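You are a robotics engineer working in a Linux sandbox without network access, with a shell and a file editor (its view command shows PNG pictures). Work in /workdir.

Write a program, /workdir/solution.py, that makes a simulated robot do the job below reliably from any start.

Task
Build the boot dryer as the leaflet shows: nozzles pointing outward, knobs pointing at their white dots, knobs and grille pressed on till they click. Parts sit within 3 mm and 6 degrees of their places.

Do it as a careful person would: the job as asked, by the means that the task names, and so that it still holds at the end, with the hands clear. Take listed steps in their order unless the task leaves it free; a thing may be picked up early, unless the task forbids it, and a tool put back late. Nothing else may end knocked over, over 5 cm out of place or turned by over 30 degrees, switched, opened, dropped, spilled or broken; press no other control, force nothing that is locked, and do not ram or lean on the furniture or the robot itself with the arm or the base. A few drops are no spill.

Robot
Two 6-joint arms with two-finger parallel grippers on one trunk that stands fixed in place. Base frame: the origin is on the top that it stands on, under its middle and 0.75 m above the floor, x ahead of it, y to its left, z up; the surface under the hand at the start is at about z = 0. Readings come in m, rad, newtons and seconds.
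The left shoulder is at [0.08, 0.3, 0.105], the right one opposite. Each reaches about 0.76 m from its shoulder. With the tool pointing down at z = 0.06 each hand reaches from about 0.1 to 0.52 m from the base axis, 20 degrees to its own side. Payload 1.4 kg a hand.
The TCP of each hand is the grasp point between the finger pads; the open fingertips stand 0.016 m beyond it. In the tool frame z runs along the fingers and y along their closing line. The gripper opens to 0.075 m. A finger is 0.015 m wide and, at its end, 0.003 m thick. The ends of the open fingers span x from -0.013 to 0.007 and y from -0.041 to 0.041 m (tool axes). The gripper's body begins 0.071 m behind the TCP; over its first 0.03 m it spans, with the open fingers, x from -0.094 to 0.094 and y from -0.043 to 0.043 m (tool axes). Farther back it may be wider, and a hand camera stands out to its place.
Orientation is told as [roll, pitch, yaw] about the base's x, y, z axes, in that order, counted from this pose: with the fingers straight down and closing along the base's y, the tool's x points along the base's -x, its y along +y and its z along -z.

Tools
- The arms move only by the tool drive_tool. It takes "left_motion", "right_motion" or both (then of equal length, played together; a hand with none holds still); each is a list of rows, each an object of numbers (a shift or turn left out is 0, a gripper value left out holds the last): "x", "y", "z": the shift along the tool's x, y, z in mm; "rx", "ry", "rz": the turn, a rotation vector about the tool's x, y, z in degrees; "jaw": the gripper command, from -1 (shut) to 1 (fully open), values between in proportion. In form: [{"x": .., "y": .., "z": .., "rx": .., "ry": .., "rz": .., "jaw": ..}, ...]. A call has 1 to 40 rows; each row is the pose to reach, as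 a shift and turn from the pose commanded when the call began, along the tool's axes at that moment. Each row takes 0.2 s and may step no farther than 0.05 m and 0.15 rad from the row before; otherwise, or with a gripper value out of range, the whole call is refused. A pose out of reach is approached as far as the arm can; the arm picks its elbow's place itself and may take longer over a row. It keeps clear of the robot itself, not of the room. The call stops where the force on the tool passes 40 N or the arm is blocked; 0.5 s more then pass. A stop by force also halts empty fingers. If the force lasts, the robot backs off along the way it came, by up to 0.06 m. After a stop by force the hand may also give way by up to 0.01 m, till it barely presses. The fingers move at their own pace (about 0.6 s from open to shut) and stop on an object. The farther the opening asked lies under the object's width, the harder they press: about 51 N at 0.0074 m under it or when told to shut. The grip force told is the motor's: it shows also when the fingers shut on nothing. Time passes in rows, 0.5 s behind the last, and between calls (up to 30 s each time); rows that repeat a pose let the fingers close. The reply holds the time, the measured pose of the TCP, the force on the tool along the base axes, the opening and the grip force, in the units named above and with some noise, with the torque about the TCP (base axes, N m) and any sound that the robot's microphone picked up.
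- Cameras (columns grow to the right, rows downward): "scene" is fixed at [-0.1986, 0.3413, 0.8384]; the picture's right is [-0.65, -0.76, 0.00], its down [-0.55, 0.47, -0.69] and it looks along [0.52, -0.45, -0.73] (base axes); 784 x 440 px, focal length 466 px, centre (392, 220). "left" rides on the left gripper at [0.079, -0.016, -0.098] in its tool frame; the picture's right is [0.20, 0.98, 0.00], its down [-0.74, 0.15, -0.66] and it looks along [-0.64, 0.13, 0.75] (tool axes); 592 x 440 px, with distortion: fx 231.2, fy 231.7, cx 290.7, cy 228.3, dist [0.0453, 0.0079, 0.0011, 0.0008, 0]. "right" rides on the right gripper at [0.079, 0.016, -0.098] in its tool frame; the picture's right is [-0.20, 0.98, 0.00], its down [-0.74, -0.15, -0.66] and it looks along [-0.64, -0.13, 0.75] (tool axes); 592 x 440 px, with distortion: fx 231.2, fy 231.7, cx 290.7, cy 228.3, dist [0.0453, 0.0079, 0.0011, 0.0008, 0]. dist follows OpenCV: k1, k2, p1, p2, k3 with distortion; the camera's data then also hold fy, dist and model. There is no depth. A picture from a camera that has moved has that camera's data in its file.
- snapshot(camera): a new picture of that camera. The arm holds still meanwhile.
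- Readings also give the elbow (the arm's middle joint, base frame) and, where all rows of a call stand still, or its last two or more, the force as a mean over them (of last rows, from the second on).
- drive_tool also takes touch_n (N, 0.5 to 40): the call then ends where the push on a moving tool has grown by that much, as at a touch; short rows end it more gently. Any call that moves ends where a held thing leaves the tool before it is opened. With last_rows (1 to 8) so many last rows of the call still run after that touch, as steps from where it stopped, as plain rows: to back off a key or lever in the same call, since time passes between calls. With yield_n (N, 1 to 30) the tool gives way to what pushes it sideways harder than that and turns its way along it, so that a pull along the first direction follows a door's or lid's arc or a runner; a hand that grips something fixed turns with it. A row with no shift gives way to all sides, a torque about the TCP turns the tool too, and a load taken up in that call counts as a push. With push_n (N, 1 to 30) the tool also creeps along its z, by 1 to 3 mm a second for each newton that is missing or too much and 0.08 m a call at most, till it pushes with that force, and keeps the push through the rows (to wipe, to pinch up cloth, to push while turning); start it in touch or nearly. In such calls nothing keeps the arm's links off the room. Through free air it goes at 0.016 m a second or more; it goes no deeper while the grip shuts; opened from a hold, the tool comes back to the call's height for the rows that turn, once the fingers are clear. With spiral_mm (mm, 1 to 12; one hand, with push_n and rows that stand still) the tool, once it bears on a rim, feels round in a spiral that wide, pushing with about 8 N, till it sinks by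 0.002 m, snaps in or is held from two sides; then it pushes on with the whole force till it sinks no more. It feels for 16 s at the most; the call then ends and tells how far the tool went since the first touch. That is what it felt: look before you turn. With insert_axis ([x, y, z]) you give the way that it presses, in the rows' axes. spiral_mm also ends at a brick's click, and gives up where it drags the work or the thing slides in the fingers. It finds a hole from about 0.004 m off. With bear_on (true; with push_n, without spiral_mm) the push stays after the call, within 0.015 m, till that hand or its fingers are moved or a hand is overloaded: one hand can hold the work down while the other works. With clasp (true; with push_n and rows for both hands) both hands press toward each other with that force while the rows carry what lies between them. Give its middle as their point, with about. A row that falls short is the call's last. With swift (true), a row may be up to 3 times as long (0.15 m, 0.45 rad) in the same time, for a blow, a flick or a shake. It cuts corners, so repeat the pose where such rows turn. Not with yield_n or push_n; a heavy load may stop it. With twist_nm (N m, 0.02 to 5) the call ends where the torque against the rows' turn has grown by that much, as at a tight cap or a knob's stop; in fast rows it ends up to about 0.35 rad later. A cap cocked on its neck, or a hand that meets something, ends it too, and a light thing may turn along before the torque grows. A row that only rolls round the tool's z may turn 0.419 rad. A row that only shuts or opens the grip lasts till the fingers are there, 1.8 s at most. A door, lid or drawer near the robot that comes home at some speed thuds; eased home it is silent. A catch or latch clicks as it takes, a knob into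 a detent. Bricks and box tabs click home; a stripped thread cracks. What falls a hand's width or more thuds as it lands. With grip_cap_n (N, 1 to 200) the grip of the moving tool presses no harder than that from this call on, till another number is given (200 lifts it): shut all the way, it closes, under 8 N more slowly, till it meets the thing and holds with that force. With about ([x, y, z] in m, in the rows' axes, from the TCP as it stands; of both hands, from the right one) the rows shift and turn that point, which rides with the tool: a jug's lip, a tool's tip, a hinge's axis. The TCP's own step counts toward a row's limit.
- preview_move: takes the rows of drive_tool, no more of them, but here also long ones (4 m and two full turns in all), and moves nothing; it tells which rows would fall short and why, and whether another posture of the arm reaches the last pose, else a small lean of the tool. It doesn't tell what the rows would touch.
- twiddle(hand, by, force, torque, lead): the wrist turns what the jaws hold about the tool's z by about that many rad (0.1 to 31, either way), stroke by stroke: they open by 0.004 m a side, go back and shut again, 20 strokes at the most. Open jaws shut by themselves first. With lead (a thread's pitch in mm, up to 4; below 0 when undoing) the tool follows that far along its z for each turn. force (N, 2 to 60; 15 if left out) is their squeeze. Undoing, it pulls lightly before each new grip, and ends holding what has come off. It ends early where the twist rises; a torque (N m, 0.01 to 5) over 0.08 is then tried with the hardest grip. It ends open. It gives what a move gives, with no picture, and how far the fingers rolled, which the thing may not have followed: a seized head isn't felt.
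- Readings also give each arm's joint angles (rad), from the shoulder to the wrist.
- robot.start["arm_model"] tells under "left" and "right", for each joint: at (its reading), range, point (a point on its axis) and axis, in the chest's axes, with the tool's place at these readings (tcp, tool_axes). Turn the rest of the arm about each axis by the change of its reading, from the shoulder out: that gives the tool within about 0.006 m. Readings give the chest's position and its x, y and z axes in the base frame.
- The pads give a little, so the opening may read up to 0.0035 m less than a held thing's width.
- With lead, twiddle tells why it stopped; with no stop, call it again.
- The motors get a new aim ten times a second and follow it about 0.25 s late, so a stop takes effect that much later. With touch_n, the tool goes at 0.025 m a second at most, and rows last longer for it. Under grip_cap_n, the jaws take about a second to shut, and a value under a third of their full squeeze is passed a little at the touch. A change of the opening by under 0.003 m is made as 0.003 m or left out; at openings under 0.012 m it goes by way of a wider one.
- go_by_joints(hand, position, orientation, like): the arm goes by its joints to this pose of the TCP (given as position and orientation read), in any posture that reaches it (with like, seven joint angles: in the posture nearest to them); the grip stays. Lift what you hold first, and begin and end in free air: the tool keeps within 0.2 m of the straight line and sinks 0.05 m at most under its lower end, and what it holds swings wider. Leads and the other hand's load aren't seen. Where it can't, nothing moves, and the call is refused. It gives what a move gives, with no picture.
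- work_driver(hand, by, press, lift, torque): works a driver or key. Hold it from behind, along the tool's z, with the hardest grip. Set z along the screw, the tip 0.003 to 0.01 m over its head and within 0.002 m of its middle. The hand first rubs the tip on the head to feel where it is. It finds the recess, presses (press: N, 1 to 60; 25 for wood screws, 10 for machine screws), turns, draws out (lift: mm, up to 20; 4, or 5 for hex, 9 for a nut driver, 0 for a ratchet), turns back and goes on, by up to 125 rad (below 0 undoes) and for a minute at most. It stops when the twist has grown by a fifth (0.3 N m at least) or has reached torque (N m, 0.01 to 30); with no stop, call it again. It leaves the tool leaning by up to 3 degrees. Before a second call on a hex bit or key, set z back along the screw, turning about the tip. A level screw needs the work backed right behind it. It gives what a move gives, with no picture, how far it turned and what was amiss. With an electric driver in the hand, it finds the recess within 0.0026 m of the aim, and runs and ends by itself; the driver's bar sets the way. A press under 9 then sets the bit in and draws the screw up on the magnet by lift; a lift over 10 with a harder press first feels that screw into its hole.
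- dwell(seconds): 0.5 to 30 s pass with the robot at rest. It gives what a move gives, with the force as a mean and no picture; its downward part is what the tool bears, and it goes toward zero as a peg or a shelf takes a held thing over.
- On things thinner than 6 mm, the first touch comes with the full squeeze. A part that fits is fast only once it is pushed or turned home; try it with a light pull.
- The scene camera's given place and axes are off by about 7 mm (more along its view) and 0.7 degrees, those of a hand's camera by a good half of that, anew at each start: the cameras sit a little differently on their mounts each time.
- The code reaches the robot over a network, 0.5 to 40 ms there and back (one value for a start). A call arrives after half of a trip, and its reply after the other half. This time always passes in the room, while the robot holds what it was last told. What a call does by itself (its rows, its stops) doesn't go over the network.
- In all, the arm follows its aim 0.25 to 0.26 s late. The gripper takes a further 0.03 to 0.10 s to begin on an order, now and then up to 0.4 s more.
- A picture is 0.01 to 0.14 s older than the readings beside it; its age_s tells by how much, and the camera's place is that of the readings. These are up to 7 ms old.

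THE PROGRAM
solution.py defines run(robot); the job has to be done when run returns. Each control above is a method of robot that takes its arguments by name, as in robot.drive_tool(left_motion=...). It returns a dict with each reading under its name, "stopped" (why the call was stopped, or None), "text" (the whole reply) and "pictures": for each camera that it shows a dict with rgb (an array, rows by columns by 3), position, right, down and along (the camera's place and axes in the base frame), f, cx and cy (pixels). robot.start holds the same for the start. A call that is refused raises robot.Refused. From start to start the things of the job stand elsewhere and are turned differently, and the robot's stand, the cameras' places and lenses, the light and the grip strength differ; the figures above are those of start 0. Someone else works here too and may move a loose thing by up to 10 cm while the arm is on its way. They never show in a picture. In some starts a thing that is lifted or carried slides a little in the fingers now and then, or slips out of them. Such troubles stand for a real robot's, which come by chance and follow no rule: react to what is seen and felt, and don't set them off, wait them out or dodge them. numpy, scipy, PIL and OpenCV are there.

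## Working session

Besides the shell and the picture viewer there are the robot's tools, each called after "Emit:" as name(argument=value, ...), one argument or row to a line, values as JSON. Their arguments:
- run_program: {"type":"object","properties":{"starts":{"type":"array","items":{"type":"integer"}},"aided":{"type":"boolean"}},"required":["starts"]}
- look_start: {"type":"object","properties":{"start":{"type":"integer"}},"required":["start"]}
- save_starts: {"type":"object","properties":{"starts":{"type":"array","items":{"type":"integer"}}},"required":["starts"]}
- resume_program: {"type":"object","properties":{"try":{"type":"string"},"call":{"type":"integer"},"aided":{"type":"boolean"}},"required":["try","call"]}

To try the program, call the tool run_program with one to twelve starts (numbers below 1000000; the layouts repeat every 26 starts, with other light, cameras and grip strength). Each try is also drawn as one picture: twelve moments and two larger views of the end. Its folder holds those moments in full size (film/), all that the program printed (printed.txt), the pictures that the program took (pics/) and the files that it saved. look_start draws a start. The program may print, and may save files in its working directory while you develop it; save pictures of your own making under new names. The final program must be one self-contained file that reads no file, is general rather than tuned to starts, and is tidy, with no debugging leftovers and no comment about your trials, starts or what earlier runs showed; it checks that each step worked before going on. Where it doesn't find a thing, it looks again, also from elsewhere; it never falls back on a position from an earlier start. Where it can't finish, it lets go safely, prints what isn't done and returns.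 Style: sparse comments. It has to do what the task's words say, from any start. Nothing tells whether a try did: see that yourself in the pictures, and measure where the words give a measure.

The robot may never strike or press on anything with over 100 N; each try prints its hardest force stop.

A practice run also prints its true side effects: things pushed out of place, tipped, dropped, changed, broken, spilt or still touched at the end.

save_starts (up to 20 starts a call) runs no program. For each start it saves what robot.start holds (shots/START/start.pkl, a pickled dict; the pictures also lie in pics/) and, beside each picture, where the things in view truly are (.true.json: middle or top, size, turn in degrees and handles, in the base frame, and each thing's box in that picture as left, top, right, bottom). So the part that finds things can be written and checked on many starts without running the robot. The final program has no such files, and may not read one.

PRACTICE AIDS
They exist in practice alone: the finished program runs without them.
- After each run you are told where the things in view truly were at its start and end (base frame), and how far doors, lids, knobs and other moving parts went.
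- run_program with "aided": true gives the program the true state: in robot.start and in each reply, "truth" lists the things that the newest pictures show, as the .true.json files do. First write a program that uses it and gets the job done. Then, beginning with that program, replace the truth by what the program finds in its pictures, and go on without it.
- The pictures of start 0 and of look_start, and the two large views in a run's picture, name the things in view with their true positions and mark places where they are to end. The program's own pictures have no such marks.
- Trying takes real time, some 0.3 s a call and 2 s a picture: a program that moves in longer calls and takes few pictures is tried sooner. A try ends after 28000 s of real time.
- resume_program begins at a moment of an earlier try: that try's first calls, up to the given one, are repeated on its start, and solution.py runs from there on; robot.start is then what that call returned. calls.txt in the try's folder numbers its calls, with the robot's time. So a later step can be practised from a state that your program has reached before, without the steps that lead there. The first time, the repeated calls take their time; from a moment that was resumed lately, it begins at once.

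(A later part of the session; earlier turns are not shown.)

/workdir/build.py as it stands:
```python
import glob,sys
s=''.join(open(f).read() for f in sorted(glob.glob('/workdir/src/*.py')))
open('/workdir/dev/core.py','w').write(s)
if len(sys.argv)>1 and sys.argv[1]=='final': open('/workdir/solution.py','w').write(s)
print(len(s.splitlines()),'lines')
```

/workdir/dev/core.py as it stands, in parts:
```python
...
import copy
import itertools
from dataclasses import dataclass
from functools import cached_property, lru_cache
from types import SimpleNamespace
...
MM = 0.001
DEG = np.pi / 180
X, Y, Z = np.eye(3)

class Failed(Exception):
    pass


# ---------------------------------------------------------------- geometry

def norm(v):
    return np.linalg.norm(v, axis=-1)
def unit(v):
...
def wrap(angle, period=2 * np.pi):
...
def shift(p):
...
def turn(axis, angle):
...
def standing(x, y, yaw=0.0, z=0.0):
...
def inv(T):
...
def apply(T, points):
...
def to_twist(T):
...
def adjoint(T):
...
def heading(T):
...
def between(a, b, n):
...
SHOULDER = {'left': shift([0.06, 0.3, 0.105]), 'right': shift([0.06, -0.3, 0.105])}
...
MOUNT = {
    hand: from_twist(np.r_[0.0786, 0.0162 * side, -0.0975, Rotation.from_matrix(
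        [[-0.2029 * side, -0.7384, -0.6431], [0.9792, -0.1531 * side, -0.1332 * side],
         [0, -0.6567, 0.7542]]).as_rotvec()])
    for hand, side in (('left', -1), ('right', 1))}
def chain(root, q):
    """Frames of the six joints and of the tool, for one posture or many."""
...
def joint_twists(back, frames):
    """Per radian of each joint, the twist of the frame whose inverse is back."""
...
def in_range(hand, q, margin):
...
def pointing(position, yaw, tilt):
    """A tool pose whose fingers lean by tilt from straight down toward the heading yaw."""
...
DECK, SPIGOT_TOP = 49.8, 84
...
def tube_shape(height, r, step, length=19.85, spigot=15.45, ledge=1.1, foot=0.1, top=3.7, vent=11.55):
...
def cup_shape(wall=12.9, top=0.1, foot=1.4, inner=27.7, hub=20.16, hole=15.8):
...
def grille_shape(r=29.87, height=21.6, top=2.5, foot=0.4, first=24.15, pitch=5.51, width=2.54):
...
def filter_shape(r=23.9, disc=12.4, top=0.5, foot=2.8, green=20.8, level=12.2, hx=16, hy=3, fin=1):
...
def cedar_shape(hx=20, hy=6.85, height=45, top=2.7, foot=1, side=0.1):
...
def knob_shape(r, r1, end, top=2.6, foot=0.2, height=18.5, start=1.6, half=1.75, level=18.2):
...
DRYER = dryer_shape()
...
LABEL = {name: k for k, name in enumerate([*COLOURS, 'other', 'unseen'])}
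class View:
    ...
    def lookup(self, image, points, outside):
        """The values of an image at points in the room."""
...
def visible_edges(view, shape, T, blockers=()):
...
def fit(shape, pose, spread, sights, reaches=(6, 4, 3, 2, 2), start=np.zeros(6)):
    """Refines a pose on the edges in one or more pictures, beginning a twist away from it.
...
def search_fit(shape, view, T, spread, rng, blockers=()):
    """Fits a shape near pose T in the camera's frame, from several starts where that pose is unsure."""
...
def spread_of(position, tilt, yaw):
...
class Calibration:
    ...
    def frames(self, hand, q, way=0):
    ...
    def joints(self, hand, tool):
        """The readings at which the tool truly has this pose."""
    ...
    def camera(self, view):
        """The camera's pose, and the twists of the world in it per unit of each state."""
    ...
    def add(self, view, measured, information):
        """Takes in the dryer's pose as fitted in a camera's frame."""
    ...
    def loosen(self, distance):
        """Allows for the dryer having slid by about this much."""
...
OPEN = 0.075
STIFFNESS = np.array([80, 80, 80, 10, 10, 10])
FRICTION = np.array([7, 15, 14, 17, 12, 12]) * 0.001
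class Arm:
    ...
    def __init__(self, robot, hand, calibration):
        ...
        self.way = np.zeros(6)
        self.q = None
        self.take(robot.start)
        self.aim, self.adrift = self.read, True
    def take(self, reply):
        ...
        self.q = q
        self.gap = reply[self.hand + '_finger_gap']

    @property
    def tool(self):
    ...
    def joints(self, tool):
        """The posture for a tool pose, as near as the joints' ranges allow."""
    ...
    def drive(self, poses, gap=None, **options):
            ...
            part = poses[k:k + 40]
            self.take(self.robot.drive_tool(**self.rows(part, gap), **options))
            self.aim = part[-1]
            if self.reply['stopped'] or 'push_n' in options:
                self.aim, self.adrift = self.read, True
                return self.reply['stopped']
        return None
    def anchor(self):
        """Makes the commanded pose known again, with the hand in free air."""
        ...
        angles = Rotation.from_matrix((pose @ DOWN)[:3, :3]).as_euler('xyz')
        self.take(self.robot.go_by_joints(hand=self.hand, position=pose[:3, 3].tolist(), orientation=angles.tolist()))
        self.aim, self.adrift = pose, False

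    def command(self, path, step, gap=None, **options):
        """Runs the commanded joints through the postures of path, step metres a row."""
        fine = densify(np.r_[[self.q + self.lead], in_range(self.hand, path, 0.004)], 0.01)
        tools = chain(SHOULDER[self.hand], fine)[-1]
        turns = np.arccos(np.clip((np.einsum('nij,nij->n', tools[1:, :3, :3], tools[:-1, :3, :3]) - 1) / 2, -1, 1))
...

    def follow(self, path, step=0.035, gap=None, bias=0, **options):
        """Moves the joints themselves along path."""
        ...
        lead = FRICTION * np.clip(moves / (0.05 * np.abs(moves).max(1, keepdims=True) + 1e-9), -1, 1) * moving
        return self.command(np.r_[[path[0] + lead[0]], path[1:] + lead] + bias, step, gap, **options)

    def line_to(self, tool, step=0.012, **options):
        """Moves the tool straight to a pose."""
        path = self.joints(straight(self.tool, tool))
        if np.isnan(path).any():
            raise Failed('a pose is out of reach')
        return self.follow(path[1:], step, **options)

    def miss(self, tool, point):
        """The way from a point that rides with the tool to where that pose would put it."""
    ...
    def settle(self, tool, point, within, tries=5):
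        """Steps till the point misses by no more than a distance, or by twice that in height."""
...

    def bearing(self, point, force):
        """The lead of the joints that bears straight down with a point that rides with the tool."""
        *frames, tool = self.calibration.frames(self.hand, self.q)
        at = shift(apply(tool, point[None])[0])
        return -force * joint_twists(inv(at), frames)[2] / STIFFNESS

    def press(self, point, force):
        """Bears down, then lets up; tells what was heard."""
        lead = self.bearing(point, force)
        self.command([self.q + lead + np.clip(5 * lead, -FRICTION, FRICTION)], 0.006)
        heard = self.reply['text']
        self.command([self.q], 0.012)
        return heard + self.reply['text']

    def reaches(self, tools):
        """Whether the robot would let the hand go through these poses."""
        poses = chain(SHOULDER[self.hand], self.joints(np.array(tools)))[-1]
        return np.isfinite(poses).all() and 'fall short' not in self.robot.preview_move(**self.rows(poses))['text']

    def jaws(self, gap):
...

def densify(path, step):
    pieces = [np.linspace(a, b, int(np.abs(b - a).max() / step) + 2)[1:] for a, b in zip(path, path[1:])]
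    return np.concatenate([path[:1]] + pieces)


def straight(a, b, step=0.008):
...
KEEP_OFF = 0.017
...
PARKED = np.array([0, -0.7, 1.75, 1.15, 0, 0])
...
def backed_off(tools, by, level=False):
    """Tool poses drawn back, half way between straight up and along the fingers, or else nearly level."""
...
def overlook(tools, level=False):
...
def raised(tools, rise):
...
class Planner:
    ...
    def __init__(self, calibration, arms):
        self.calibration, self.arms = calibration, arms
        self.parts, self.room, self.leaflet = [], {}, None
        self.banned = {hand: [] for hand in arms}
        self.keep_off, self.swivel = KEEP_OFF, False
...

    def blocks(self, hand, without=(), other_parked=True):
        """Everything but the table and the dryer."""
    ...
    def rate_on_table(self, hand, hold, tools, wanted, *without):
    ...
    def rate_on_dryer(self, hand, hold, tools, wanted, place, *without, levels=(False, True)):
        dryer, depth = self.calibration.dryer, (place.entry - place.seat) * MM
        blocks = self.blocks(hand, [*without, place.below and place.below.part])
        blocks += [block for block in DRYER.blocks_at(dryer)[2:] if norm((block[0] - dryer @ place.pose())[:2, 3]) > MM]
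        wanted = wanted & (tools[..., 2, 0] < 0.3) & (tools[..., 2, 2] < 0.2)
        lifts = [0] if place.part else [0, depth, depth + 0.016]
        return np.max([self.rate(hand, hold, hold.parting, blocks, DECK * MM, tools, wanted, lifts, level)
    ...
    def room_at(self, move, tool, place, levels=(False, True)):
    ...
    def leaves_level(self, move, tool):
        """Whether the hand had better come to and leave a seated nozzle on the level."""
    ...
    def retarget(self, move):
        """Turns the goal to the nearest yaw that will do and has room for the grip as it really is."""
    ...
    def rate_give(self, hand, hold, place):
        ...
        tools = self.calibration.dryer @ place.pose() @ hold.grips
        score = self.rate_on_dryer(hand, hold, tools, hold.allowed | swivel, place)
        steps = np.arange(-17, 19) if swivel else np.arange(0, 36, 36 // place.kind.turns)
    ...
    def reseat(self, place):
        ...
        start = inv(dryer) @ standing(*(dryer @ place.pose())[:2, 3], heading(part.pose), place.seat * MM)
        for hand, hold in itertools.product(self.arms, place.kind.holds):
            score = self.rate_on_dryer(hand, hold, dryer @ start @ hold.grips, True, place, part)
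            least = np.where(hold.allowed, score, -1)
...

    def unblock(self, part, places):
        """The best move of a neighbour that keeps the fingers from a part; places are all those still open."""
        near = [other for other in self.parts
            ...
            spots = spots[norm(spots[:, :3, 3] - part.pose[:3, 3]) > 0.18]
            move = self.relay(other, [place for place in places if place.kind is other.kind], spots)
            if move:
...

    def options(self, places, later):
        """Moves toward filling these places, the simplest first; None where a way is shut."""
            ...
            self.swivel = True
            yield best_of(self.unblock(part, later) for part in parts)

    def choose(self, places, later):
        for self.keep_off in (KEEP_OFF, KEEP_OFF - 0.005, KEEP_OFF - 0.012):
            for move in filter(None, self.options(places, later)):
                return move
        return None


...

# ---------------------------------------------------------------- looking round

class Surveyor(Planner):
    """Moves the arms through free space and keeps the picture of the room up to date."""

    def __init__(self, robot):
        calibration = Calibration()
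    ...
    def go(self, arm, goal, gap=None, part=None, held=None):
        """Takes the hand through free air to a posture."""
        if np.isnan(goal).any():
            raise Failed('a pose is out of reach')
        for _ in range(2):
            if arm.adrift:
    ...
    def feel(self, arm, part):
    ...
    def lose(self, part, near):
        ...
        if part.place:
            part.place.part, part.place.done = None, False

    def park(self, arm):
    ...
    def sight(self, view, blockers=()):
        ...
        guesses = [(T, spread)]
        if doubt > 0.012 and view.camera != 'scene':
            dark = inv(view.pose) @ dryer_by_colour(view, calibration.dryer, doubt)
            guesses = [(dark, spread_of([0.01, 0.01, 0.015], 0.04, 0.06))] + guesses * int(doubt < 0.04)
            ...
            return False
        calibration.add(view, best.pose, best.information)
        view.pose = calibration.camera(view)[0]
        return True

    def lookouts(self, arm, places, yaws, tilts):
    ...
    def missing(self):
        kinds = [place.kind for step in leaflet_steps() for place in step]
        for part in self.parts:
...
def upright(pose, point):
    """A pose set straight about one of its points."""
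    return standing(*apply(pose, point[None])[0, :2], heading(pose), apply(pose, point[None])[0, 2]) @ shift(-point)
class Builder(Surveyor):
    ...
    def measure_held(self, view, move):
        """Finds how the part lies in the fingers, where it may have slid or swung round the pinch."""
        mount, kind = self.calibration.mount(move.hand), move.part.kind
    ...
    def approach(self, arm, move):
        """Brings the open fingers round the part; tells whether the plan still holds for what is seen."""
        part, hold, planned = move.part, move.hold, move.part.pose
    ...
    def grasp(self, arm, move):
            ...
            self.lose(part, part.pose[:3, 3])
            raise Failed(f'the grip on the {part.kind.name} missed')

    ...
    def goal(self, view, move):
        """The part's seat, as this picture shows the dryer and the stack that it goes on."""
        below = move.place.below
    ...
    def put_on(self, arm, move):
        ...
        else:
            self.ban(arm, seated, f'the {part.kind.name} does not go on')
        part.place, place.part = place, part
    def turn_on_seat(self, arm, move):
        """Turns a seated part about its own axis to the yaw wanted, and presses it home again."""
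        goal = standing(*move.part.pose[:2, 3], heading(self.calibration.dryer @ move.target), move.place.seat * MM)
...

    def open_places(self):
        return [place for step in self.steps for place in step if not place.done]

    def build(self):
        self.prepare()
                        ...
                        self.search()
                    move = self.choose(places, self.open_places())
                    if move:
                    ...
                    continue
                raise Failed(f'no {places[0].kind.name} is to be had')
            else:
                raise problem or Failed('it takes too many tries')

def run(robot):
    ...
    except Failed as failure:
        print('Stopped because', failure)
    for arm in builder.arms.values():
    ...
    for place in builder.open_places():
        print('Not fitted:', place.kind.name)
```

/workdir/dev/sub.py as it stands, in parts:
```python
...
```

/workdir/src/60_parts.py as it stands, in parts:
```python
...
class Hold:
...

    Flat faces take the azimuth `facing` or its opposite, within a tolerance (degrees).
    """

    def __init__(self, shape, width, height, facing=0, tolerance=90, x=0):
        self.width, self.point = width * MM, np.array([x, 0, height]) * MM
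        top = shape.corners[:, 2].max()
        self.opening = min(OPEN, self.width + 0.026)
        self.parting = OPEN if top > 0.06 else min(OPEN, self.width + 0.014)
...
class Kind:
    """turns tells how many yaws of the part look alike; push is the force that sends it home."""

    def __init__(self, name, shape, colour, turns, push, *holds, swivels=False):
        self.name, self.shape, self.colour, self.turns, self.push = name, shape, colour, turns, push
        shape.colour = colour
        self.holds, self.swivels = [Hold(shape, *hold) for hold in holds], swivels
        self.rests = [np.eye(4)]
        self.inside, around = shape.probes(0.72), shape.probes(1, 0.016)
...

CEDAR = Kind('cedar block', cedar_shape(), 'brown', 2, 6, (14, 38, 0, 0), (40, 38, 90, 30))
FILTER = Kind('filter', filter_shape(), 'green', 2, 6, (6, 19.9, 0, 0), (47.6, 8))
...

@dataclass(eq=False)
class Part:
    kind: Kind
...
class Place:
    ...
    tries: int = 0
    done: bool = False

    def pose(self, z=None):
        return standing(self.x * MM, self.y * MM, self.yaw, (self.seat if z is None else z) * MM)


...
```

View /workdir/v/a.png

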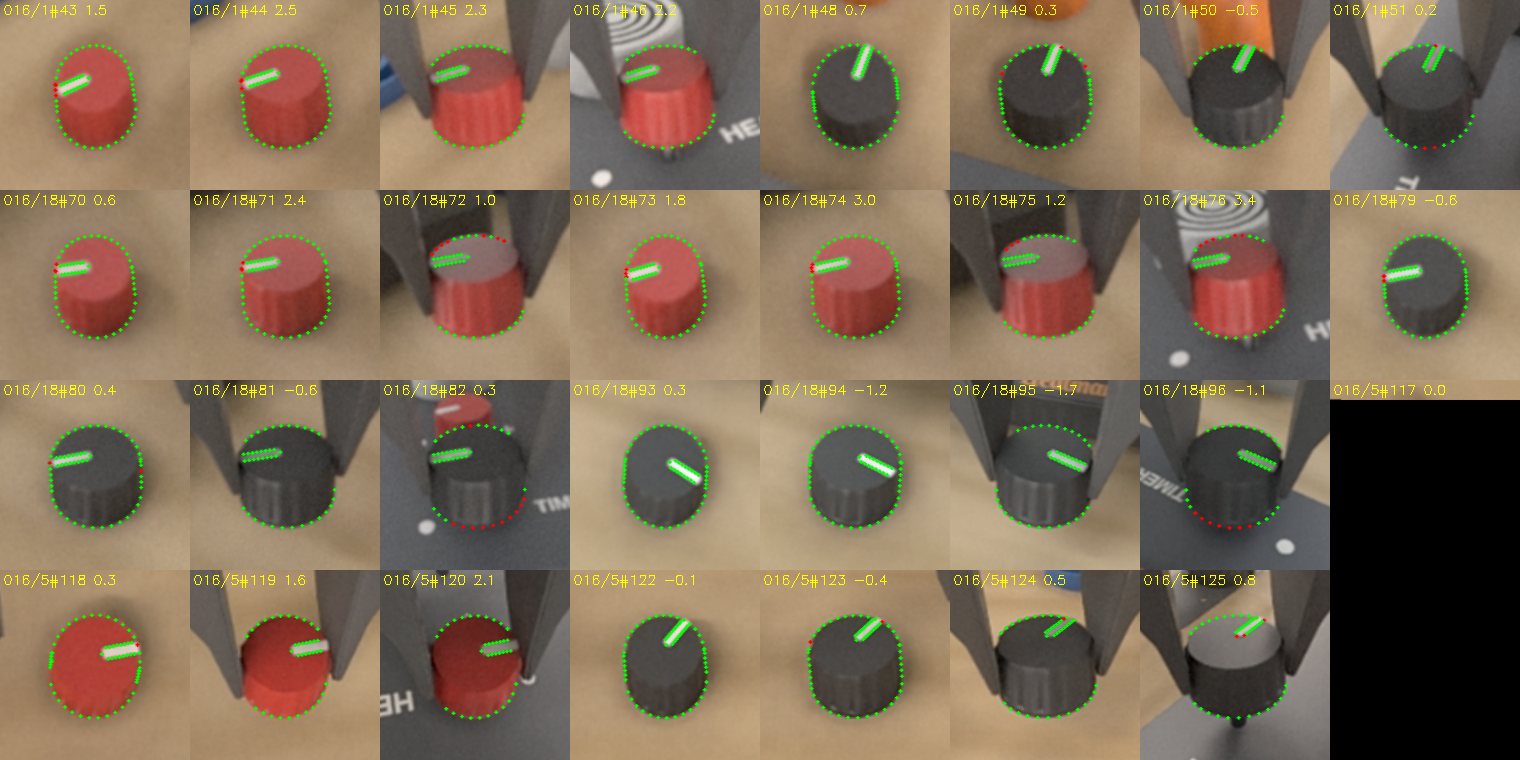

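```bash
cd /workdir/dev; cat exp2.py | head -60; cat t14.py; cat t21.py
```

```text
import sys; sys.path.insert(0,'/workdir/dev')
from core import *
import pickle
def main(robot):
    s=Builder(robot); rng=np.random.default_rng(1); out=[]
    for arm in s.arms.values(): arm.anchor(); arm.follow([arm.q-[0,0.25,0,0,0,0]])
    arm=s.arms['left']; root=SHOULDER['left']
    sg=np.array([1,1,-1,1,1,1])
    pats={'a':np.array([1.8,-1.8,1.8,-1.8,1.5,-1.5,1.2,-1.2,0.6,0]),
          'b':np.array([1.5,1.5,-1.35,-1.35,1.2,1.2,-1.05,-1.05,0.9,0.9,-0.7,-0.7,0]),
          'c':np.array([1,-1]*4+[0.5,0]),
          'd':np.array([1.3,-1.3]*6+[0.6,0]),
          'e':np.zeros(14)}
    for P in (pointing([0.33,0.12,0.16],-0.3,25*DEG),pointing([0.36,0.2,0.2],0.9,35*DEG)):
        q0=solve_joints(root,P); arm.follow([q0])
        for k in range(66):
            m=['old','a','b','c','d','e'][k%6]
            tgt=solve_joints(root,shift(rng.uniform(-0.002,0.002,3))@P); before=arm.q.copy()
            if m=='old':
                error=tgt-arm.q; way=np.sign(error)*(np.abs(error)>0.0008)
                arm.drive(chain(root,np.array([tgt+0.9*way*FRICTION]*3+[tgt]))[-1])
            else:
                arm.drive(chain(root,tgt+pats[m][:,None]*FRICTION*sg)[-1])
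            q1=arm.q.copy(); arm.drive([arm.aim]); out.append((m,tgt,before,q1,arm.q.copy(),k))
    pickle.dump(out,open('out.pkl','wb'))
from load import *
import time
def routes(s,m):
    arm=s.arms[m.hand]; tool=m.part.pose@m.grip; held=inv(m.grip); out=''
    end=(s.calibration.dryer@m.target if m.place else m.target)@m.grip
    legs=[('a',s.space(m.hand,OPEN),PARKED,arm.joints(overlook(tool,s.leaves_level(m,tool))))]
    if not m.part.place: legs.append(('b',s.space(m.hand,m.hold.width,m.part,held),arm.joints(raised(tool,0.04)),arm.joints(raised(end,(m.place.entry-m.place.seat+16)*MM if m.place else 0.04))))
    for name,sp,a,b in legs:
        t=time.time()
        try: r=sp.route(a,b)
        except Failed: out+=f'<{name} FAIL>'; continue
        L=norm(np.diff(s.calibration.tool(m.hand,densify(np.r_[[a],r],0.05))[:,:3,3],axis=0)).sum()
        if time.time()-t>6 or L>1.3: out+=f'<{name} {time.time()-t:.0f}s {L:.1f}m>'
    return out
def simulate(s,name):
    out=name+':'; t=time.time()
    for step in s.steps:
        for _ in range(12):
            places=[p for p in step if not p.done]
            if not places: break
            m=s.choose(places,s.open_places())
            if not m:
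                out+=' NONE:'+places[0].kind.name+str([(p.pose[:2,3]*1000).round() for p in s.parts if p.kind is places[0].kind and not p.place]); p=places[0].part or [p for p in s.parts if p.kind is places[0].kind and not p.place][0]; m=Move(0,p,'x',None,np.eye(4),places[0].pose(),places[0])
            else: out+=f" {m.part.kind.name[:2]}{m.hand[0].upper()}{'@' if m.part.place else '' if m.place else '>'}{round(np.sign(-m.grip[2,0])*(180-lean(m.grip)/DEG))}{'!'*round((KEEP_OFF-s.keep_off)/0.006)}"+(f'({(m.score-.06)*1000:.0f})' if m.place and m.score<0.068 else '')
            if m.hold is not None: out+=routes(s,m)
            if m.place:
                m.part.place=m.place; m.place.part=m.part; m.part.pose=s.calibration.dryer@m.target
                off=wrap(heading(m.target)-m.place.yaw,2*np.pi/m.place.kind.turns)/DEG; m.place.done=abs(off)<1
                if not m.place.done: out+=f'[{off:.0f}]'
            else: m.part.pose=m.target
    print(out,f'{time.time()-t:.0f}s',flush=True)
if __name__=='__main__':
  for r in runs(sys.argv[1])[int(sys.argv[2])::2]:
    s,d=offline(r,Builder); D,tr=truth(startof(r)); G=d['dryer']@inv(D)
    try: s.parts=[Part(KINDS[k],P) for k,P in pickle.load(open(f'/tmp/parts_{r}.pkl','rb'))]
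    except IOError:
        s.detect()
        for k,P in tr:
            if min([norm((G@P)[:2,3]-p.pose[:2,3]) for p in s.parts if p.kind is k]+[1])>0.012 and k in s.missing(): s.parts.append(Part(k,G@P))
        pickle.dump([(p.kind.name,p.pose) for p in s.parts],open(f'/tmp/parts_{r}.pkl','wb'))
    simulate(s,r)
from t17 import *
from t14 import simulate
for st in [k for k in range(26) if k!=7][int(sys.argv[1])::2]:
    s=world(st); s.parts=[]
    for step in s.steps[:6]:
        for p in step:
            part=Part(p.kind,s.calibration.dryer@p.pose(),p); p.part=part; p.done=True; s.parts.append(part)
    s.parts+=[Part(k,P) for k,P in truth(st)[1] if k in (BOOT,SHOE)]
    for k in s.missing(): s.parts.append(Part(k,s.free_spots(Part(k,np.eye(4)),50)[0]@np.eye(4)))
    simulate(s,str(st))
```

```bash
cd /workdir; cp -r src /tmp/src_backup_ctx6; cat > src/90_builder.py <<'E'


# ---------------------------------------------------------------- building

SEATED = spread_of([0.0012, 0.0012, 0.002], 0.005, 0.08)
# Rounds of offsets (mm) at which to try a part over its place: along the camera's view, and across it.
HOPS = [[(0, 0)], [(0, 0), (2, 0), (-2, 0)], [(0, 1.8), (0, -1.8), (1.7, 1.5), (-1.7, -1.5)],
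        [(3.5, 0), (-3.5, 0), (1.7, -1.5), (-1.7, 1.5)]]


def upright(pose, point):
    """A pose set straight about one of its points."""
    x, y, z = apply(pose, point[None])[0]
    return standing(x, y, heading(pose), z) @ shift(-point)


class Builder(Surveyor):
    def measure_held(self, view, move):
        """Finds how the part lies in the fingers, where it may have slid or swung round the pinch."""
        mount, kind, pad = self.calibration.mount(move.hand), move.part.kind, shift(move.hold.pad)

        def near(held, play):
            A = adjoint(inv(held) @ pad)
            spread = A @ np.diag(np.square(play)) @ A.T * MM ** 2 + spread_of(0, 0, 0.03)
            return search_fit(kind.shape, view, inv(mount) @ held, spread, self.rng)

        wide = [6, 0.6, 6, 10, 120, 10]
        still, moved = near(move.gripped, [1.2, 0.6, 1.2, 8, 20, 8]), near(move.gripped, wide)
        if max(still.share, moved.share) < 0.4:
            swung = pad @ turn(1, np.array([-4, -3, -2, -1, 1, 2, 3, 4]) * 0.3) @ inv(pad) @ move.gripped
            others = [near(held, wide) for held in [*swung, *kind.spun(move.gripped)[1:]]]
            moved = max([moved] + [found for found in others if found.share > 0.5], key=lambda found: found.score)
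        best = moved if moved.score > still.score + 0.08 * still.count else still
        if best.share > 0.3:
            move.held = kind.like(move.held, mount @ best.pose)
            move.gripped = move.held if best is moved else move.gripped

    def approach(self, arm, move):
        """Brings the open fingers round the part; tells whether the plan still holds for what is seen."""
        part, hold, planned = move.part, move.hold, move.part.pose
        level = self.leaves_level(move, planned @ move.grip)
        lookout = overlook(planned @ move.grip, level)
        self.go(arm, arm.joints(lookout), hold.parting if part.place else hold.opening)
        for close in (False, True):
            view = self.look(arm.hand)
            if part.place:
                self.sight(view, self.in_the_way(view))
                pose = self.measure(view, part, spread_of([0.0012, 0.0012, 0.002], 0.005, 0.008))
                part.pose = upright(part.pose if pose is None else pose, hold.point)
            else:
                spread = on_table(part.pose, 0.002, 0.02) if close else on_table(part.pose, 0.005, 0.04)
                pose = self.measure(view, part, spread, any_yaw=not close)
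                if pose is None and not self.hidden(view, part):
                    self.lose(part, part.pose[:3, 3])
                    arm.line_to(lookout)
                    return False
                part.pose = part.pose if pose is None else pose
            tool = part.pose @ move.grip
            if not close:
                self.review(view, part)
                if self.lost_at is not None or norm(to_twist(inv(planned) @ part.pose)[3:]) > 12 * DEG:
                    return False
                if self.room_at(move, tool, part.place, [level]) < -0.001:
                    return False
                arm.check([backed_off(tool, 0.03, level), backed_off(tool, 0.01, level), tool])
                arm.line_to(backed_off(tool, 0.037, level))
        arm.line_to(backed_off(tool, 0.019, level))
        arm.settle(backed_off(tool, 0.017, level), hold.pad, 0.0015, 2)
        arm.line_to(backed_off(tool, 0.002, level), 0.008)
        arm.settle(tool, hold.pad, 0.001, 3)
        if norm(arm.miss(tool, hold.pad)) > 0.004:
            arm.adrift = True
            arm.line_to(backed_off(arm.tool, 0.055, level))
            raise Failed(f'the fingers did not get round the {part.kind.name}')
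        return True

    def grasp(self, arm, move):
        part, hold = move.part, move.hold
        move.held = inv(arm.tool) @ part.pose
        move.held[1, 3] -= apply(move.held, hold.point[None])[0, 1]
        move.gripped = move.held
        arm.jaws(0)
        if not -0.005 < arm.gap - hold.width < 0.003 or arm.gap < 0.002:
            self.let_go(arm, move)
            self.lose(part, part.pose[:3, 3])
            raise Failed(f'the grip on the {part.kind.name} missed')

    def look_held(self, arm, move):
        self.feel(arm, move.part)
        view = self.look(arm.hand)
        self.measure_held(view, move)
        move.part.pose = arm.tool @ move.held
        return view

    def let_go(self, arm, move):
        move.part.pose, move.held = arm.tool @ move.held, None
        level = self.leaves_level(move, arm.tool)
        arm.jaws(move.hold.parting)
        arm.line_to(backed_off(arm.tool, 0.055, level))

    def put_down(self, arm, move):
        part = move.part
        self.go(arm, arm.joints(raised(move.target, 0.04) @ inv(move.held)), None, part, move.held)
        self.look_held(arm, move)
        tool, middle = move.target @ inv(move.held), apply(move.held, part.kind.shape.middle[None])[0]
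        arm.line_to(raised(tool, 0.004))
        arm.settle(raised(tool, 0.002), middle, 0.002, 2)
        self.feel(arm, part)
        arm.press(middle, 4)
        self.let_go(arm, move)
        part.pose = move.target
        view = self.look(arm.hand)
        pose = self.measure(view, part, on_table(move.target, 0.004, 0.06))
        if pose is not None:
            part.pose = pose
        elif not self.hidden(view, part):
            self.lose(part, move.target[:3, 3])

    def put_away(self, arm, move, origin):
        """Sets down a part that could not be brought where it was meant to go: back, or on a free spot."""
        spots = np.r_[[origin], self.free_spots(move.part, 1500)]
        for _ in range(3):
            room = self.rate_on_table(arm.hand, move.hold, spots @ inv(move.held), True, move.part)
            best = np.argmax(room.clip(None, 0.012) - 0.005 * norm(spots[:, :3, 3] - origin[:3, 3]))
            move.target = spots[best] if room[best] > 0 else origin
            spots = np.r_[[origin], spots[norm(spots[:, :3, 3] - move.target[:3, 3]) > 0.05]]
            with suppress(Failed):
                self.put_down(arm, move)
            if move.held is None or move.part not in self.parts:
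                return
        arm.line_to(raised(arm.tool, -(arm.tool @ move.held)[2, 3]), touch_n=12)
        self.let_go(arm, move)
        self.lose(move.part, move.part.pose[:3, 3])

    def goal(self, view, move):
        """The part's seat, as this picture shows the dryer and the stack that it goes on."""
        below = move.place.below
        self.sight(view, self.in_the_way(view))
        goal = self.calibration.dryer @ move.target
        if below and below.kind in (TUBE, EXTENSION):
            pose = self.measure(view, below.part, spread_of([0.0012, 0.0012, 0.001], 0.006, 0.001))
            if pose is not None:
                goal[:3, 3] = apply(pose, (move.place.seat - below.seat) * MM * Z[None])[0]
        return goal

    def line_up(self, arm, move):
        """Holds the part straight over its place; gives the tool's pose at which it would be seated."""
        place, goal = move.place, self.calibration.dryer @ move.target
        for _ in range(3):
            arm.line_to(raised(goal, place.depth + 0.01) @ inv(move.held))
            goal = self.goal(self.look_held(arm, move), move)
            off = to_twist(inv(move.part.pose) @ goal)
            if norm(off[:2]) < 0.004 and norm(off[3:]) < 3 * DEG:
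                break
            if self.room_at(move, goal @ inv(move.held), place) < -0.003:
                raise Failed(f'the {place.kind.name} has shifted too far in the fingers')
        return goal @ inv(move.held)

    def enter(self, arm, move, seated):
        """Lowers the part a little way on to its place; where it sticks, lifts it again and says so."""
        depth, foot = move.place.depth, move.held[:3, 3]

        def stuck():
            return -arm.miss(seated, foot)[2] > depth - 0.003

        arm.line_to(raised(seated, depth + 0.005), 0.006)
        arm.settle(raised(seated, depth + 0.004), foot, 0.0008, 2)
        arm.settle(raised(seated, depth + 0.0025), foot, 0.0005, 4)
        arm.line_to(raised(seated, max(depth - 0.007, 0)), 0.003)
        if stuck():
            arm.press(foot, 8)
        self.feel(arm, move.part)
        if stuck():
            arm.line_to(raised(arm.tool, 0.004), 0.006)
            return False
        return True

    def push_home(self, arm, move, seated):
        """Presses the part on to its seat; tells whether it clicked or, if it makes no click, got there."""
        foot, kind = move.held[:3, 3], move.part.kind
        arm.line_to(seated, 0.005)
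        for force in (15, 25, 34) if kind.clicks else (kind.push, 15):
            arm.press(foot, force)
            self.feel(arm, move.part)
            if arm.clicked if kind.clicks else arm.miss(seated, foot)[2] > -0.002:
                return True
        return False

    def put_on(self, arm, move):
        place, part = move.place, move.part
        self.retarget(move)
        seated = self.calibration.dryer @ move.target @ inv(move.held)
        self.go(arm, arm.joints(raised(seated, place.depth + 0.016)), None, part, move.held)
        arm.check([raised(seated, 0.02), seated])
        arm.clicked = False
        for hops in HOPS:
            seated = self.line_up(arm, move)
            along = unit((seated @ move.held - seated @ MOUNT[arm.hand])[:3, 3] * [1, 1, 0])
            for ahead, aside in hops:
                tried = shift((ahead * along + aside * np.cross(Z, along)) * MM) @ seated
                if self.enter(arm, move, tried):
                    if self.push_home(arm, move, tried):
                        part.place, place.part = place, part
                        return
                    break
            arm.line_to(raised(arm.tool, seated[2, 3] + place.depth + 0.014 - arm.tool[2, 3]), 0.006)
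            if arm.adrift:
                arm.anchor()
        raise Failed(f'the {part.kind.name} does not go on')

    def turn_on_seat(self, arm, move):
        """Turns a seated part about its own axis to the yaw wanted, and presses it home again."""
        goal = standing(*move.part.pose[:2, 3], heading(self.calibration.dryer @ move.target), move.place.seat * MM)
        for _ in range(3):
            off = wrap(heading(goal) - heading(arm.tool @ move.held))
            if abs(off) < DEG:
                break
            for angle in np.linspace(-off, 0, 2 + int(abs(off) / 0.3))[1:]:
                arm.line_to(goal @ turn(2, angle) @ inv(move.held), 0.008)
            self.look_held(arm, move)
        arm.clicked = True
        self.push_home(arm, move, goal @ inv(move.held))

    def inspect(self, place, view=None):
        """Measures how a part sits on its place, from a better side where this picture won't do."""
        part, views = place.part, self.views_of(place.part)
        for view in itertools.islice(itertools.chain([view] if view else [], views), 3):
            self.sight(view, self.in_the_way(view))
            pose = self.measure(view, part, SEATED, any_yaw=part.kind.swivels, least=0.45)
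            if pose is not None:
                part.pose = pose
                break
        else:
            if view and self.colour_share(view, part, part.kind.colour) < 0.2 and not self.hidden(view, part):
                self.lose(part, part.pose[:3, 3])
                raise Failed(f'the {part.kind.name} has come off')
        off = to_twist(inv(self.calibration.dryer @ place.pose()) @ part.pose)
        yaw = wrap(heading(part.pose) - heading(self.calibration.dryer) - place.yaw, 2 * np.pi / part.kind.turns)
        place.sound = off[2] < 0.003 and (part.kind.turns > 1 or abs(yaw) < 3 * DEG)
        place.done = place.sound or place.tries > (6 if part.kind.swivels else 2)

    def carry(self, move):
        arm, part, origin = self.arms[move.hand], move.part, move.part.pose
        blamed = origin @ move.grip
        try:
            self.make_way(arm)
            if not self.approach(arm, move):
                return
            self.grasp(arm, move)
            if part.place:
                self.turn_on_seat(arm, move)
            else:
                origin = part.pose
                arm.line_to(raised(arm.tool, 0.04))
                self.look_held(arm, move)
                if not move.place:
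                    return self.put_down(arm, move)
                blamed = self.calibration.dryer @ move.target @ move.grip
                self.put_on(arm, move)
        except Failed:
            self.banned[arm.hand].append(blamed)
            if move.held is not None and part in self.parts:
                self.let_go(arm, move) if part.place else self.put_away(arm, move, origin)
            raise
        self.let_go(arm, move)
        part.pose = self.calibration.dryer @ move.target
        move.place.tries += 1
        self.inspect(move.place, None if part.kind.swivels else self.look(arm.hand))

    def advance(self, places):
        """Does one thing toward filling these places."""
        self.watch()
        if self.lost_at is not None:
            self.search()
        move = self.choose(places, self.open_places())
        if not move and self.missing():
            self.search()
            move = self.choose(places, self.open_places())
        if not move:
            raise Stuck(f'no {places[0].kind.name} is to be had')
        self.carry(move)

    def build(self):
        self.prepare()
        self.search()
        problem, checked = 'it takes too many tries', False
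        for _ in range(90):
            places = next(filter(None, ([place for place in step if not place.done] for step in self.steps)), None)
            if checked and not places:
                return
            try:
                if places:
                    self.advance(places)
                else:
                    checked = True
                    for place in self.steps[-2] + self.steps[-1]:
                        self.inspect(place)
            except Failed as failure:
                problem = failure
        raise Stuck(problem)


def run(robot):
    builder = Builder(robot)
    try:
        builder.build()
    except (Failed, Stuck) as failure:
        print('Stopped because', failure)
    for arm in builder.arms.values():
        with suppress(Failed):
            builder.park(arm)
    for place in itertools.chain(*builder.steps):
        if not place.sound:
            print('Not properly seated:' if place.part else 'Not fitted:', place.kind.name)
E
cd dev; cat > /tmp/e.py <<'E'
import sys; sys.path.insert(0,'/workdir/dev')
from sub import sub
sub('00','import itertools\n','import itertools\nfrom contextlib import suppress\n')
sub('00','''class Failed(Exception):
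    pass
''','''class Failed(Exception):
    """Something went wrong that another try may put right."""


class Stuck(Exception):
    """There is nothing left to try."""
''')
# arm
sub('40','''        self.q = None
        self.take''','''        self.q, self.clicked = None, False
        self.take''')
sub('40','''        self.gap = reply[self.hand + '_finger_gap']
''','''        self.gap = reply[self.hand + '_finger_gap']
        self.clicked |= 'snap' in reply.get('text', '')
''')
sub('40','''            self.take(self.robot.drive_tool(**self.rows(part, gap), **options))
''','''            try:
                self.take(self.robot.drive_tool(**self.rows(part, gap), **options))
            except self.robot.Refused as refusal:
                raise Failed('a move was refused') from refusal
''')
sub('40',"if self.reply['stopped'] or 'push_n' in options:","if self.reply['stopped']:")
sub('40','''        self.take(self.robot.go_by_joints(hand=self.hand, position=pose[:3, 3].tolist(), orientation=angles.tolist()))
        self.aim, self.adrift = pose, False
''','''        self.adrift = False
        with suppress(self.robot.Refused):
            self.take(self.robot.go_by_joints(hand=self.hand, position=pose[:3, 3].tolist(),
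                                              orientation=angles.tolist()))
            self.aim = pose
''')
sub('40','''        fine = densify(np.r_[[self.q + self.lead], in_range(self.hand, path, 0.004)], 0.01)
''','''        fine = densify(np.r_[[self.q + self.lead], in_range(self.hand, path, 0.004)], 0.01)
''')
sub('40','''        path = self.joints(straight(self.tool, tool))
        if np.isnan(path).any():
            raise Failed('a pose is out of reach')
        return self.follow(path[1:], step, **options)
''','''        return self.follow(self.joints(straight(self.tool, tool))[1:], step, **options)
''')
sub('40','''def densify(path, step):
''','''def densify(path, step):
    if np.isnan(path).any():
        raise Failed('a pose is out of reach')
''')
sub('40','''    def follow(self, path, step=0.035, gap=None, bias=0, **options):''','''    def follow(self, path, step=0.035, gap=None, **options):''')
sub('40','''path[1:] + lead] + bias, step''','''path[1:] + lead], step''')
sub('40','''    def bearing(self, point, force):
        """The lead of the joints that bears straight down with a point that rides with the tool."""
        *frames, tool = self.calibration.frames(self.hand, self.q)
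        at = shift(apply(tool, point[None])[0])
        return -force * joint_twists(inv(at), frames)[2] / STIFFNESS

    def press(self, point, force):
        """Bears down, then lets up; tells what was heard."""
        lead = self.bearing(point, force)
        self.command([self.q + lead + np.clip(5 * lead, -FRICTION, FRICTION)], 0.006)
        heard = self.reply['text']
        self.command([self.q], 0.012)
        return heard + self.reply['text']

    def reaches(self, tools):
        """Whether the robot would let the hand go through these poses."""
        poses = chain(SHOULDER[self.hand], self.joints(np.array(tools)))[-1]
        return np.isfinite(poses).all() and 'fall short' not in self.robot.preview_move(**self.rows(poses))['text']
''','''    def press(self, point, force):
        """Bears straight down with a point that rides with the tool, then lets up."""
        *frames, tool = self.calibration.frames(self.hand, self.q)
        lead = -force * joint_twists(shift(-apply(tool, point[None])[0]), frames)[2] / STIFFNESS
        self.command([self.q + lead + np.clip(5 * lead, -FRICTION, FRICTION)], 0.006)
        self.command([self.q], 0.012)

    def check(self, tools):
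        """Makes sure that the robot would let the hand go through these poses."""
        poses = chain(SHOULDER[self.hand], self.joints(np.array(tools)))[-1]
        if np.isnan(poses).any() or 'fall short' in self.robot.preview_move(**self.rows(poses))['text']:
            raise Failed('the hand would come too near the robot')
''')
# parts
sub('60','''    Flat faces take the azimuth `facing` or its opposite, within a tolerance (degrees).
    """

    def __init__(self, shape, width, height, facing=0, tolerance=90, x=0):
        self.width, self.point = width * MM, np.array([x, 0, height]) * MM
''','''    Flat faces take the azimuth `facing` or its opposite, within a tolerance (degrees).
    A rough hold only serves to move the part about on the table.
    """

    def __init__(self, shape, width, height, facing=0, tolerance=90, x=0, rough=False):
        self.width, self.point, self.rough = width * MM, np.array([x, 0, height]) * MM, rough
''')
sub('60','''    """turns tells how many yaws of the part look alike; push is the force that sends it home."""

    def __init__(self, name, shape, colour, turns, push, *holds, swivels=False):
        self.name, self.shape, self.colour, self.turns, self.push = name, shape, colour, turns, push
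        shape.colour = colour
        self.holds, self.swivels = [Hold(shape, *hold) for hold in holds], swivels
''','''    """A sort of part; turns tells how many of its yaws, in steps of ten degrees, look alike."""

    def __init__(self, name, shape, colour, turns, *holds, clicks=False, swivels=False):
        self.name, self.shape, self.colour, self.turns = name, shape, colour, turns
        shape.colour = colour
        self.holds, self.clicks, self.swivels = [Hold(shape, *hold) for hold in holds], clicks, swivels
''')
s=open('/workdir/src/60_parts.py').read()
a=s.index("CEDAR = Kind"); b=s.index("@dataclass(eq=False)\nclass Part")
s=s[:a]+'''CEDAR = Kind('cedar block', cedar_shape(), 'brown', 2, (40, 38, 90, 30), (14, 38, 0, 0, 0, True))
FILTER = Kind('filter', filter_shape(), 'green', 2, (6, 19.9, 0, 0), (47.6, 8))
GRILLE = Kind('grille', grille_shape(), 'white', 36, (59.6, 12), clicks=True)
HEAT_KNOB = Kind('heat knob', knob_shape(14.3, 13.2, 12.8), 'red', 1, (28.8, 10), clicks=True)
TIMER_KNOB = Kind('timer knob', knob_shape(16.9, 16.1, 15.3), 'black', 1, (34, 10), clicks=True)
CUP = Kind('drip cup', cup_shape(), 'blue', 36, (60, 8))
TUBE = Kind('air tube', tube_shape(94.7, 19.1, 18.2), 'white', 36, (38, 50))
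EXTENSION = Kind('extension', tube_shape(72, 18.8, 18.7), 'blue', 36, (38, 32))
BOOT = Kind('boot nozzle', BOOT_SHAPE, 'black', 1, (37.5, 20), (36, 40, 0, 40, 2), swivels=True)
SHOE = Kind('shoe nozzle', SHOE_SHAPE, 'orange', 1, (37.5, 22), (37.5, 12), swivels=True)


'''+s[b:]
open('/workdir/src/60_parts.py','w').write(s)
sub('90','(kind.push, 15)','(5, 15)')
sub('60','''    done: bool = False

    def pose(self, z=None):
        return standing(self.x * MM, self.y * MM, self.yaw, (self.seat if z is None else z) * MM)
''','''    sound: bool = False
    done: bool = False

    @property
    def depth(self):
        return (self.entry - self.seat) * MM

    def pose(self):
        return standing(self.x * MM, self.y * MM, self.yaw, self.seat * MM)
''')
# planner
sub('65','''        self.parts, self.room, self.leaflet = [], {}, None
''','''        self.steps, self.parts, self.room, self.leaflet = leaflet_steps(), [], {}, None
''')
sub('65','''    def blocks(self, hand, without=(), other_parked=True):''','''    def open_places(self):
        return [place for step in self.steps for place in step if not place.done]

    def blocks(self, hand, without=(), other_parked=True):''')
sub('65','''        dryer, depth = self.calibration.dryer, (place.entry - place.seat) * MM
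''','''        dryer = self.calibration.dryer
''')
sub('65','[0, depth, depth + 0.016]','[0, place.depth, place.depth + 0.016]')
sub('65','score = self.rate_on_dryer(hand, hold, tools, hold.allowed | swivel, place)','score = self.rate_on_dryer(hand, hold, tools, (hold.allowed | swivel) & (not hold.rough), place)')
sub('65','''        for hand, hold in itertools.product(self.arms, place.kind.holds):
            score = self.rate_on_dryer(hand, hold, dryer @ start @ hold.grips, True, place, part)''','''        for hand, hold in itertools.product(self.arms, place.kind.holds):
            score = self.rate_on_dryer(hand, hold, dryer @ start @ hold.grips, not hold.rough, place, part)''')
sub('65','''    def choose(self, places, later):
        for self.keep_off in (KEEP_OFF, KEEP_OFF - 0.005, KEEP_OFF - 0.012):
            for move in filter(None, self.options(places, later)):
                return move
        return None
''','''    def choose(self, places):
        """The next move; failing that with less room to the robot, and then also of those that went wrong."""
        for _ in range(1 + any(self.banned.values())):
            for self.keep_off in (KEEP_OFF, KEEP_OFF - 0.005, KEEP_OFF - 0.012):
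                for move in filter(None, self.options(places)):
                    return move
            self.banned = {hand: [] for hand in self.arms}
        return None
''')
sub('65','def options(self, places, later):','def options(self, places):')
sub('65','self.unblock(part, later)','self.unblock(part)')
sub('65','''    def unblock(self, part, places):
        """The best move of a neighbour that keeps the fingers from a part; places are all those still open."""''','''    def unblock(self, part):
        """The best move of a neighbour that keeps the fingers from a part."""''')
sub('65','[place for place in places if place.kind is other.kind], spots)','[place for place in self.open_places() if place.kind is other.kind], spots)')
sub('90','self.choose(places, self.open_places())','self.choose(places)',2)
# surveyor
sub('80','''        if np.isnan(goal).any():
            raise Failed('a pose is out of reach')
        for _ in range(2):''','''        if np.isnan(goal).any():
            raise Failed('a pose is out of reach')
        for _ in range(2):''')
sub('80','''            part.place.part, part.place.done = None, False
''','''            part.place.part, part.place.sound, part.place.done = None, False, False
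''')
sub('80','''        if doubt > 0.012 and view.camera != 'scene':
''','''        if doubt > (0.03 if view.camera == 'scene' else 0.012):
''')
sub('80','''        calibration.add(view, best.pose, best.information)
        view.pose = calibration.camera(view)[0]
        return True
''','''        before = calibration.dryer
        calibration.add(view, best.pose, best.information)
        view.pose = calibration.camera(view)[0]
        for part in self.parts:
            if part.place:
                part.pose = calibration.dryer @ inv(before) @ part.pose
        return True

    def measure(self, view, part, spread, any_yaw=False, least=0.3):
        """A part's pose as a picture shows it, or None."""
        shape, back = part.kind.shape, inv(view.pose)
        blockers = self.in_the_way(view, part) + [(DRYER, back @ self.calibration.dryer)]
        found = search_fit(shape, view, back @ part.pose, spread, self.rng, blockers)
        for T in part.kind.spun(found.pose)[1:] if any_yaw else ():
            other = fit(shape, T, 4 * spread, [(view, np.eye(4), blockers)], (6, 4, 3, 2, 2))
            found = other if other.score > found.score + 0.05 * found.count else found
        seen = Part(part.kind, part.kind.like(part.pose, view.pose @ found.pose))
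        return seen.pose if found.share > least and found.count > 12 and self.colour_share(view, seen) < 0.4 else None

    @staticmethod
    def colour_share(view, part, colour='wood'):
        return np.mean(view.lookup(view.labels, apply(part.pose, part.kind.inside), LABEL['unseen']) == LABEL[colour])

    def hidden(self, view, part):
        return shown_share(view, part.kind.shape, inv(view.pose) @ part.pose, self.in_the_way(view, part)) < 0.5

    def review(self, view, target=None):
        """Notes any loose parts that have gone, and brings those round a target up to date."""
        for part in [part for part in self.parts if not part.place and part is not target]:
            T = inv(view.pose) @ part.pose
            if norm(T[:3, 3]) < 0.0025 * view.focal[0] and not self.hidden(view, part):
                if self.colour_share(view, part) > 0.9:
                    self.lose(part, part.pose[:3, 3])
                elif target and norm((part.pose - target.pose)[:3, 3]) < 0.13:
                    pose = self.measure(view, part, on_table(part.pose, 0.003, 0.03))
                    part.pose = part.pose if pose is None else pose

    def watch(self):
        """Checks in the scene picture that the loose parts and the dryer still stand where they did."""
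        view = self.look('scene')
        self.review(view)
        rim = np.concatenate([between(a, b, 12) for a, b in zip(DECK_CORNERS, np.roll(DECK_CORNERS, 1, 0))])
        if np.sum(view.lookup(view.labels, apply(self.calibration.dryer, rim), LABEL['unseen']) == LABEL['wood']) > 5:
            for arm in self.arms.values():
                self.park(arm)
            self.calibration.loosen(0.05)
            if not self.sight(self.look('scene')):
                raise Failed('the dryer is not in sight')

    def views_of(self, part):
        """Takes pictures of a seated part from the sides that tell the most about its pose."""
        shape, options, n = part.kind.shape, [], 1500
        middle, view = apply(part.pose, shape.middle[None])[0], copy.copy(self.latest['left'])
        for hand, arm in self.arms.items():
            yaws, tilts = self.rng.uniform(-2, 2, n), self.rng.uniform(0, 80 * DEG, n)
            aside = self.rng.uniform([-0.12, -0.06, 0.04], [0.0, 0.06, 0.14], (n, 3))
            places = (pointing(middle, yaws, tilts) @ shift(-aside))[:, :3, 3]
            for q in self.lookouts(arm, places, yaws, tilts)[:40]:
                view.pose, view.free = self.calibration.tool(hand, q) @ MOUNT[hand], self.latest[hand].free
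                T = inv(view.pose) @ part.pose
                points, normals, _, _ = visible_edges(view, shape, T, self.in_the_way(view, part))
                rows = (np.c_[normals, np.cross(points, normals)] * view.focal[0] / points[:, 2:]) @ adjoint(T)
                doubt = np.linalg.inv(rows.T @ rows + np.linalg.inv(4 * SEATED)).diagonal()
                parked = np.abs(arm.q - PARKED).max() < 0.05
                options.append(((doubt[5] * (part.kind.turns < 36) + 400 * doubt[2]) * (1 + parked), arm, q, view.pose))
        while options:
            _, arm, q, pose = min(options, key=lambda option: option[0])
            options = [option for option in options if norm((option[3] - pose)[:3, 3]) > 0.06]
            with suppress(Failed):
                self.make_way(arm)
                self.go(arm, q, OPEN)
                yield self.look(arm.hand)
''')
sub('80','''        kinds = [place.kind for step in leaflet_steps() for place in step]''','''        kinds = [place.kind for step in self.steps for place in step]''')
sub('80','''# ---------------------------------------------------------------- looking round
''','''# ---------------------------------------------------------------- looking round

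SEATED = spread_of([0.0012, 0.0012, 0.002], 0.005, 0.08)
DECK_CORNERS = np.array([(108, 123, DECK), (-108, 123, DECK), (-108, -123, DECK), (108, -123, DECK)]) * MM

''')
sub('90','''SEATED = spread_of([0.0012, 0.0012, 0.002], 0.005, 0.08)
''','')
E
python3 /tmp/e.py; python3 ../build.py; python3 -c "import core"
```

```text
2237 lines
```

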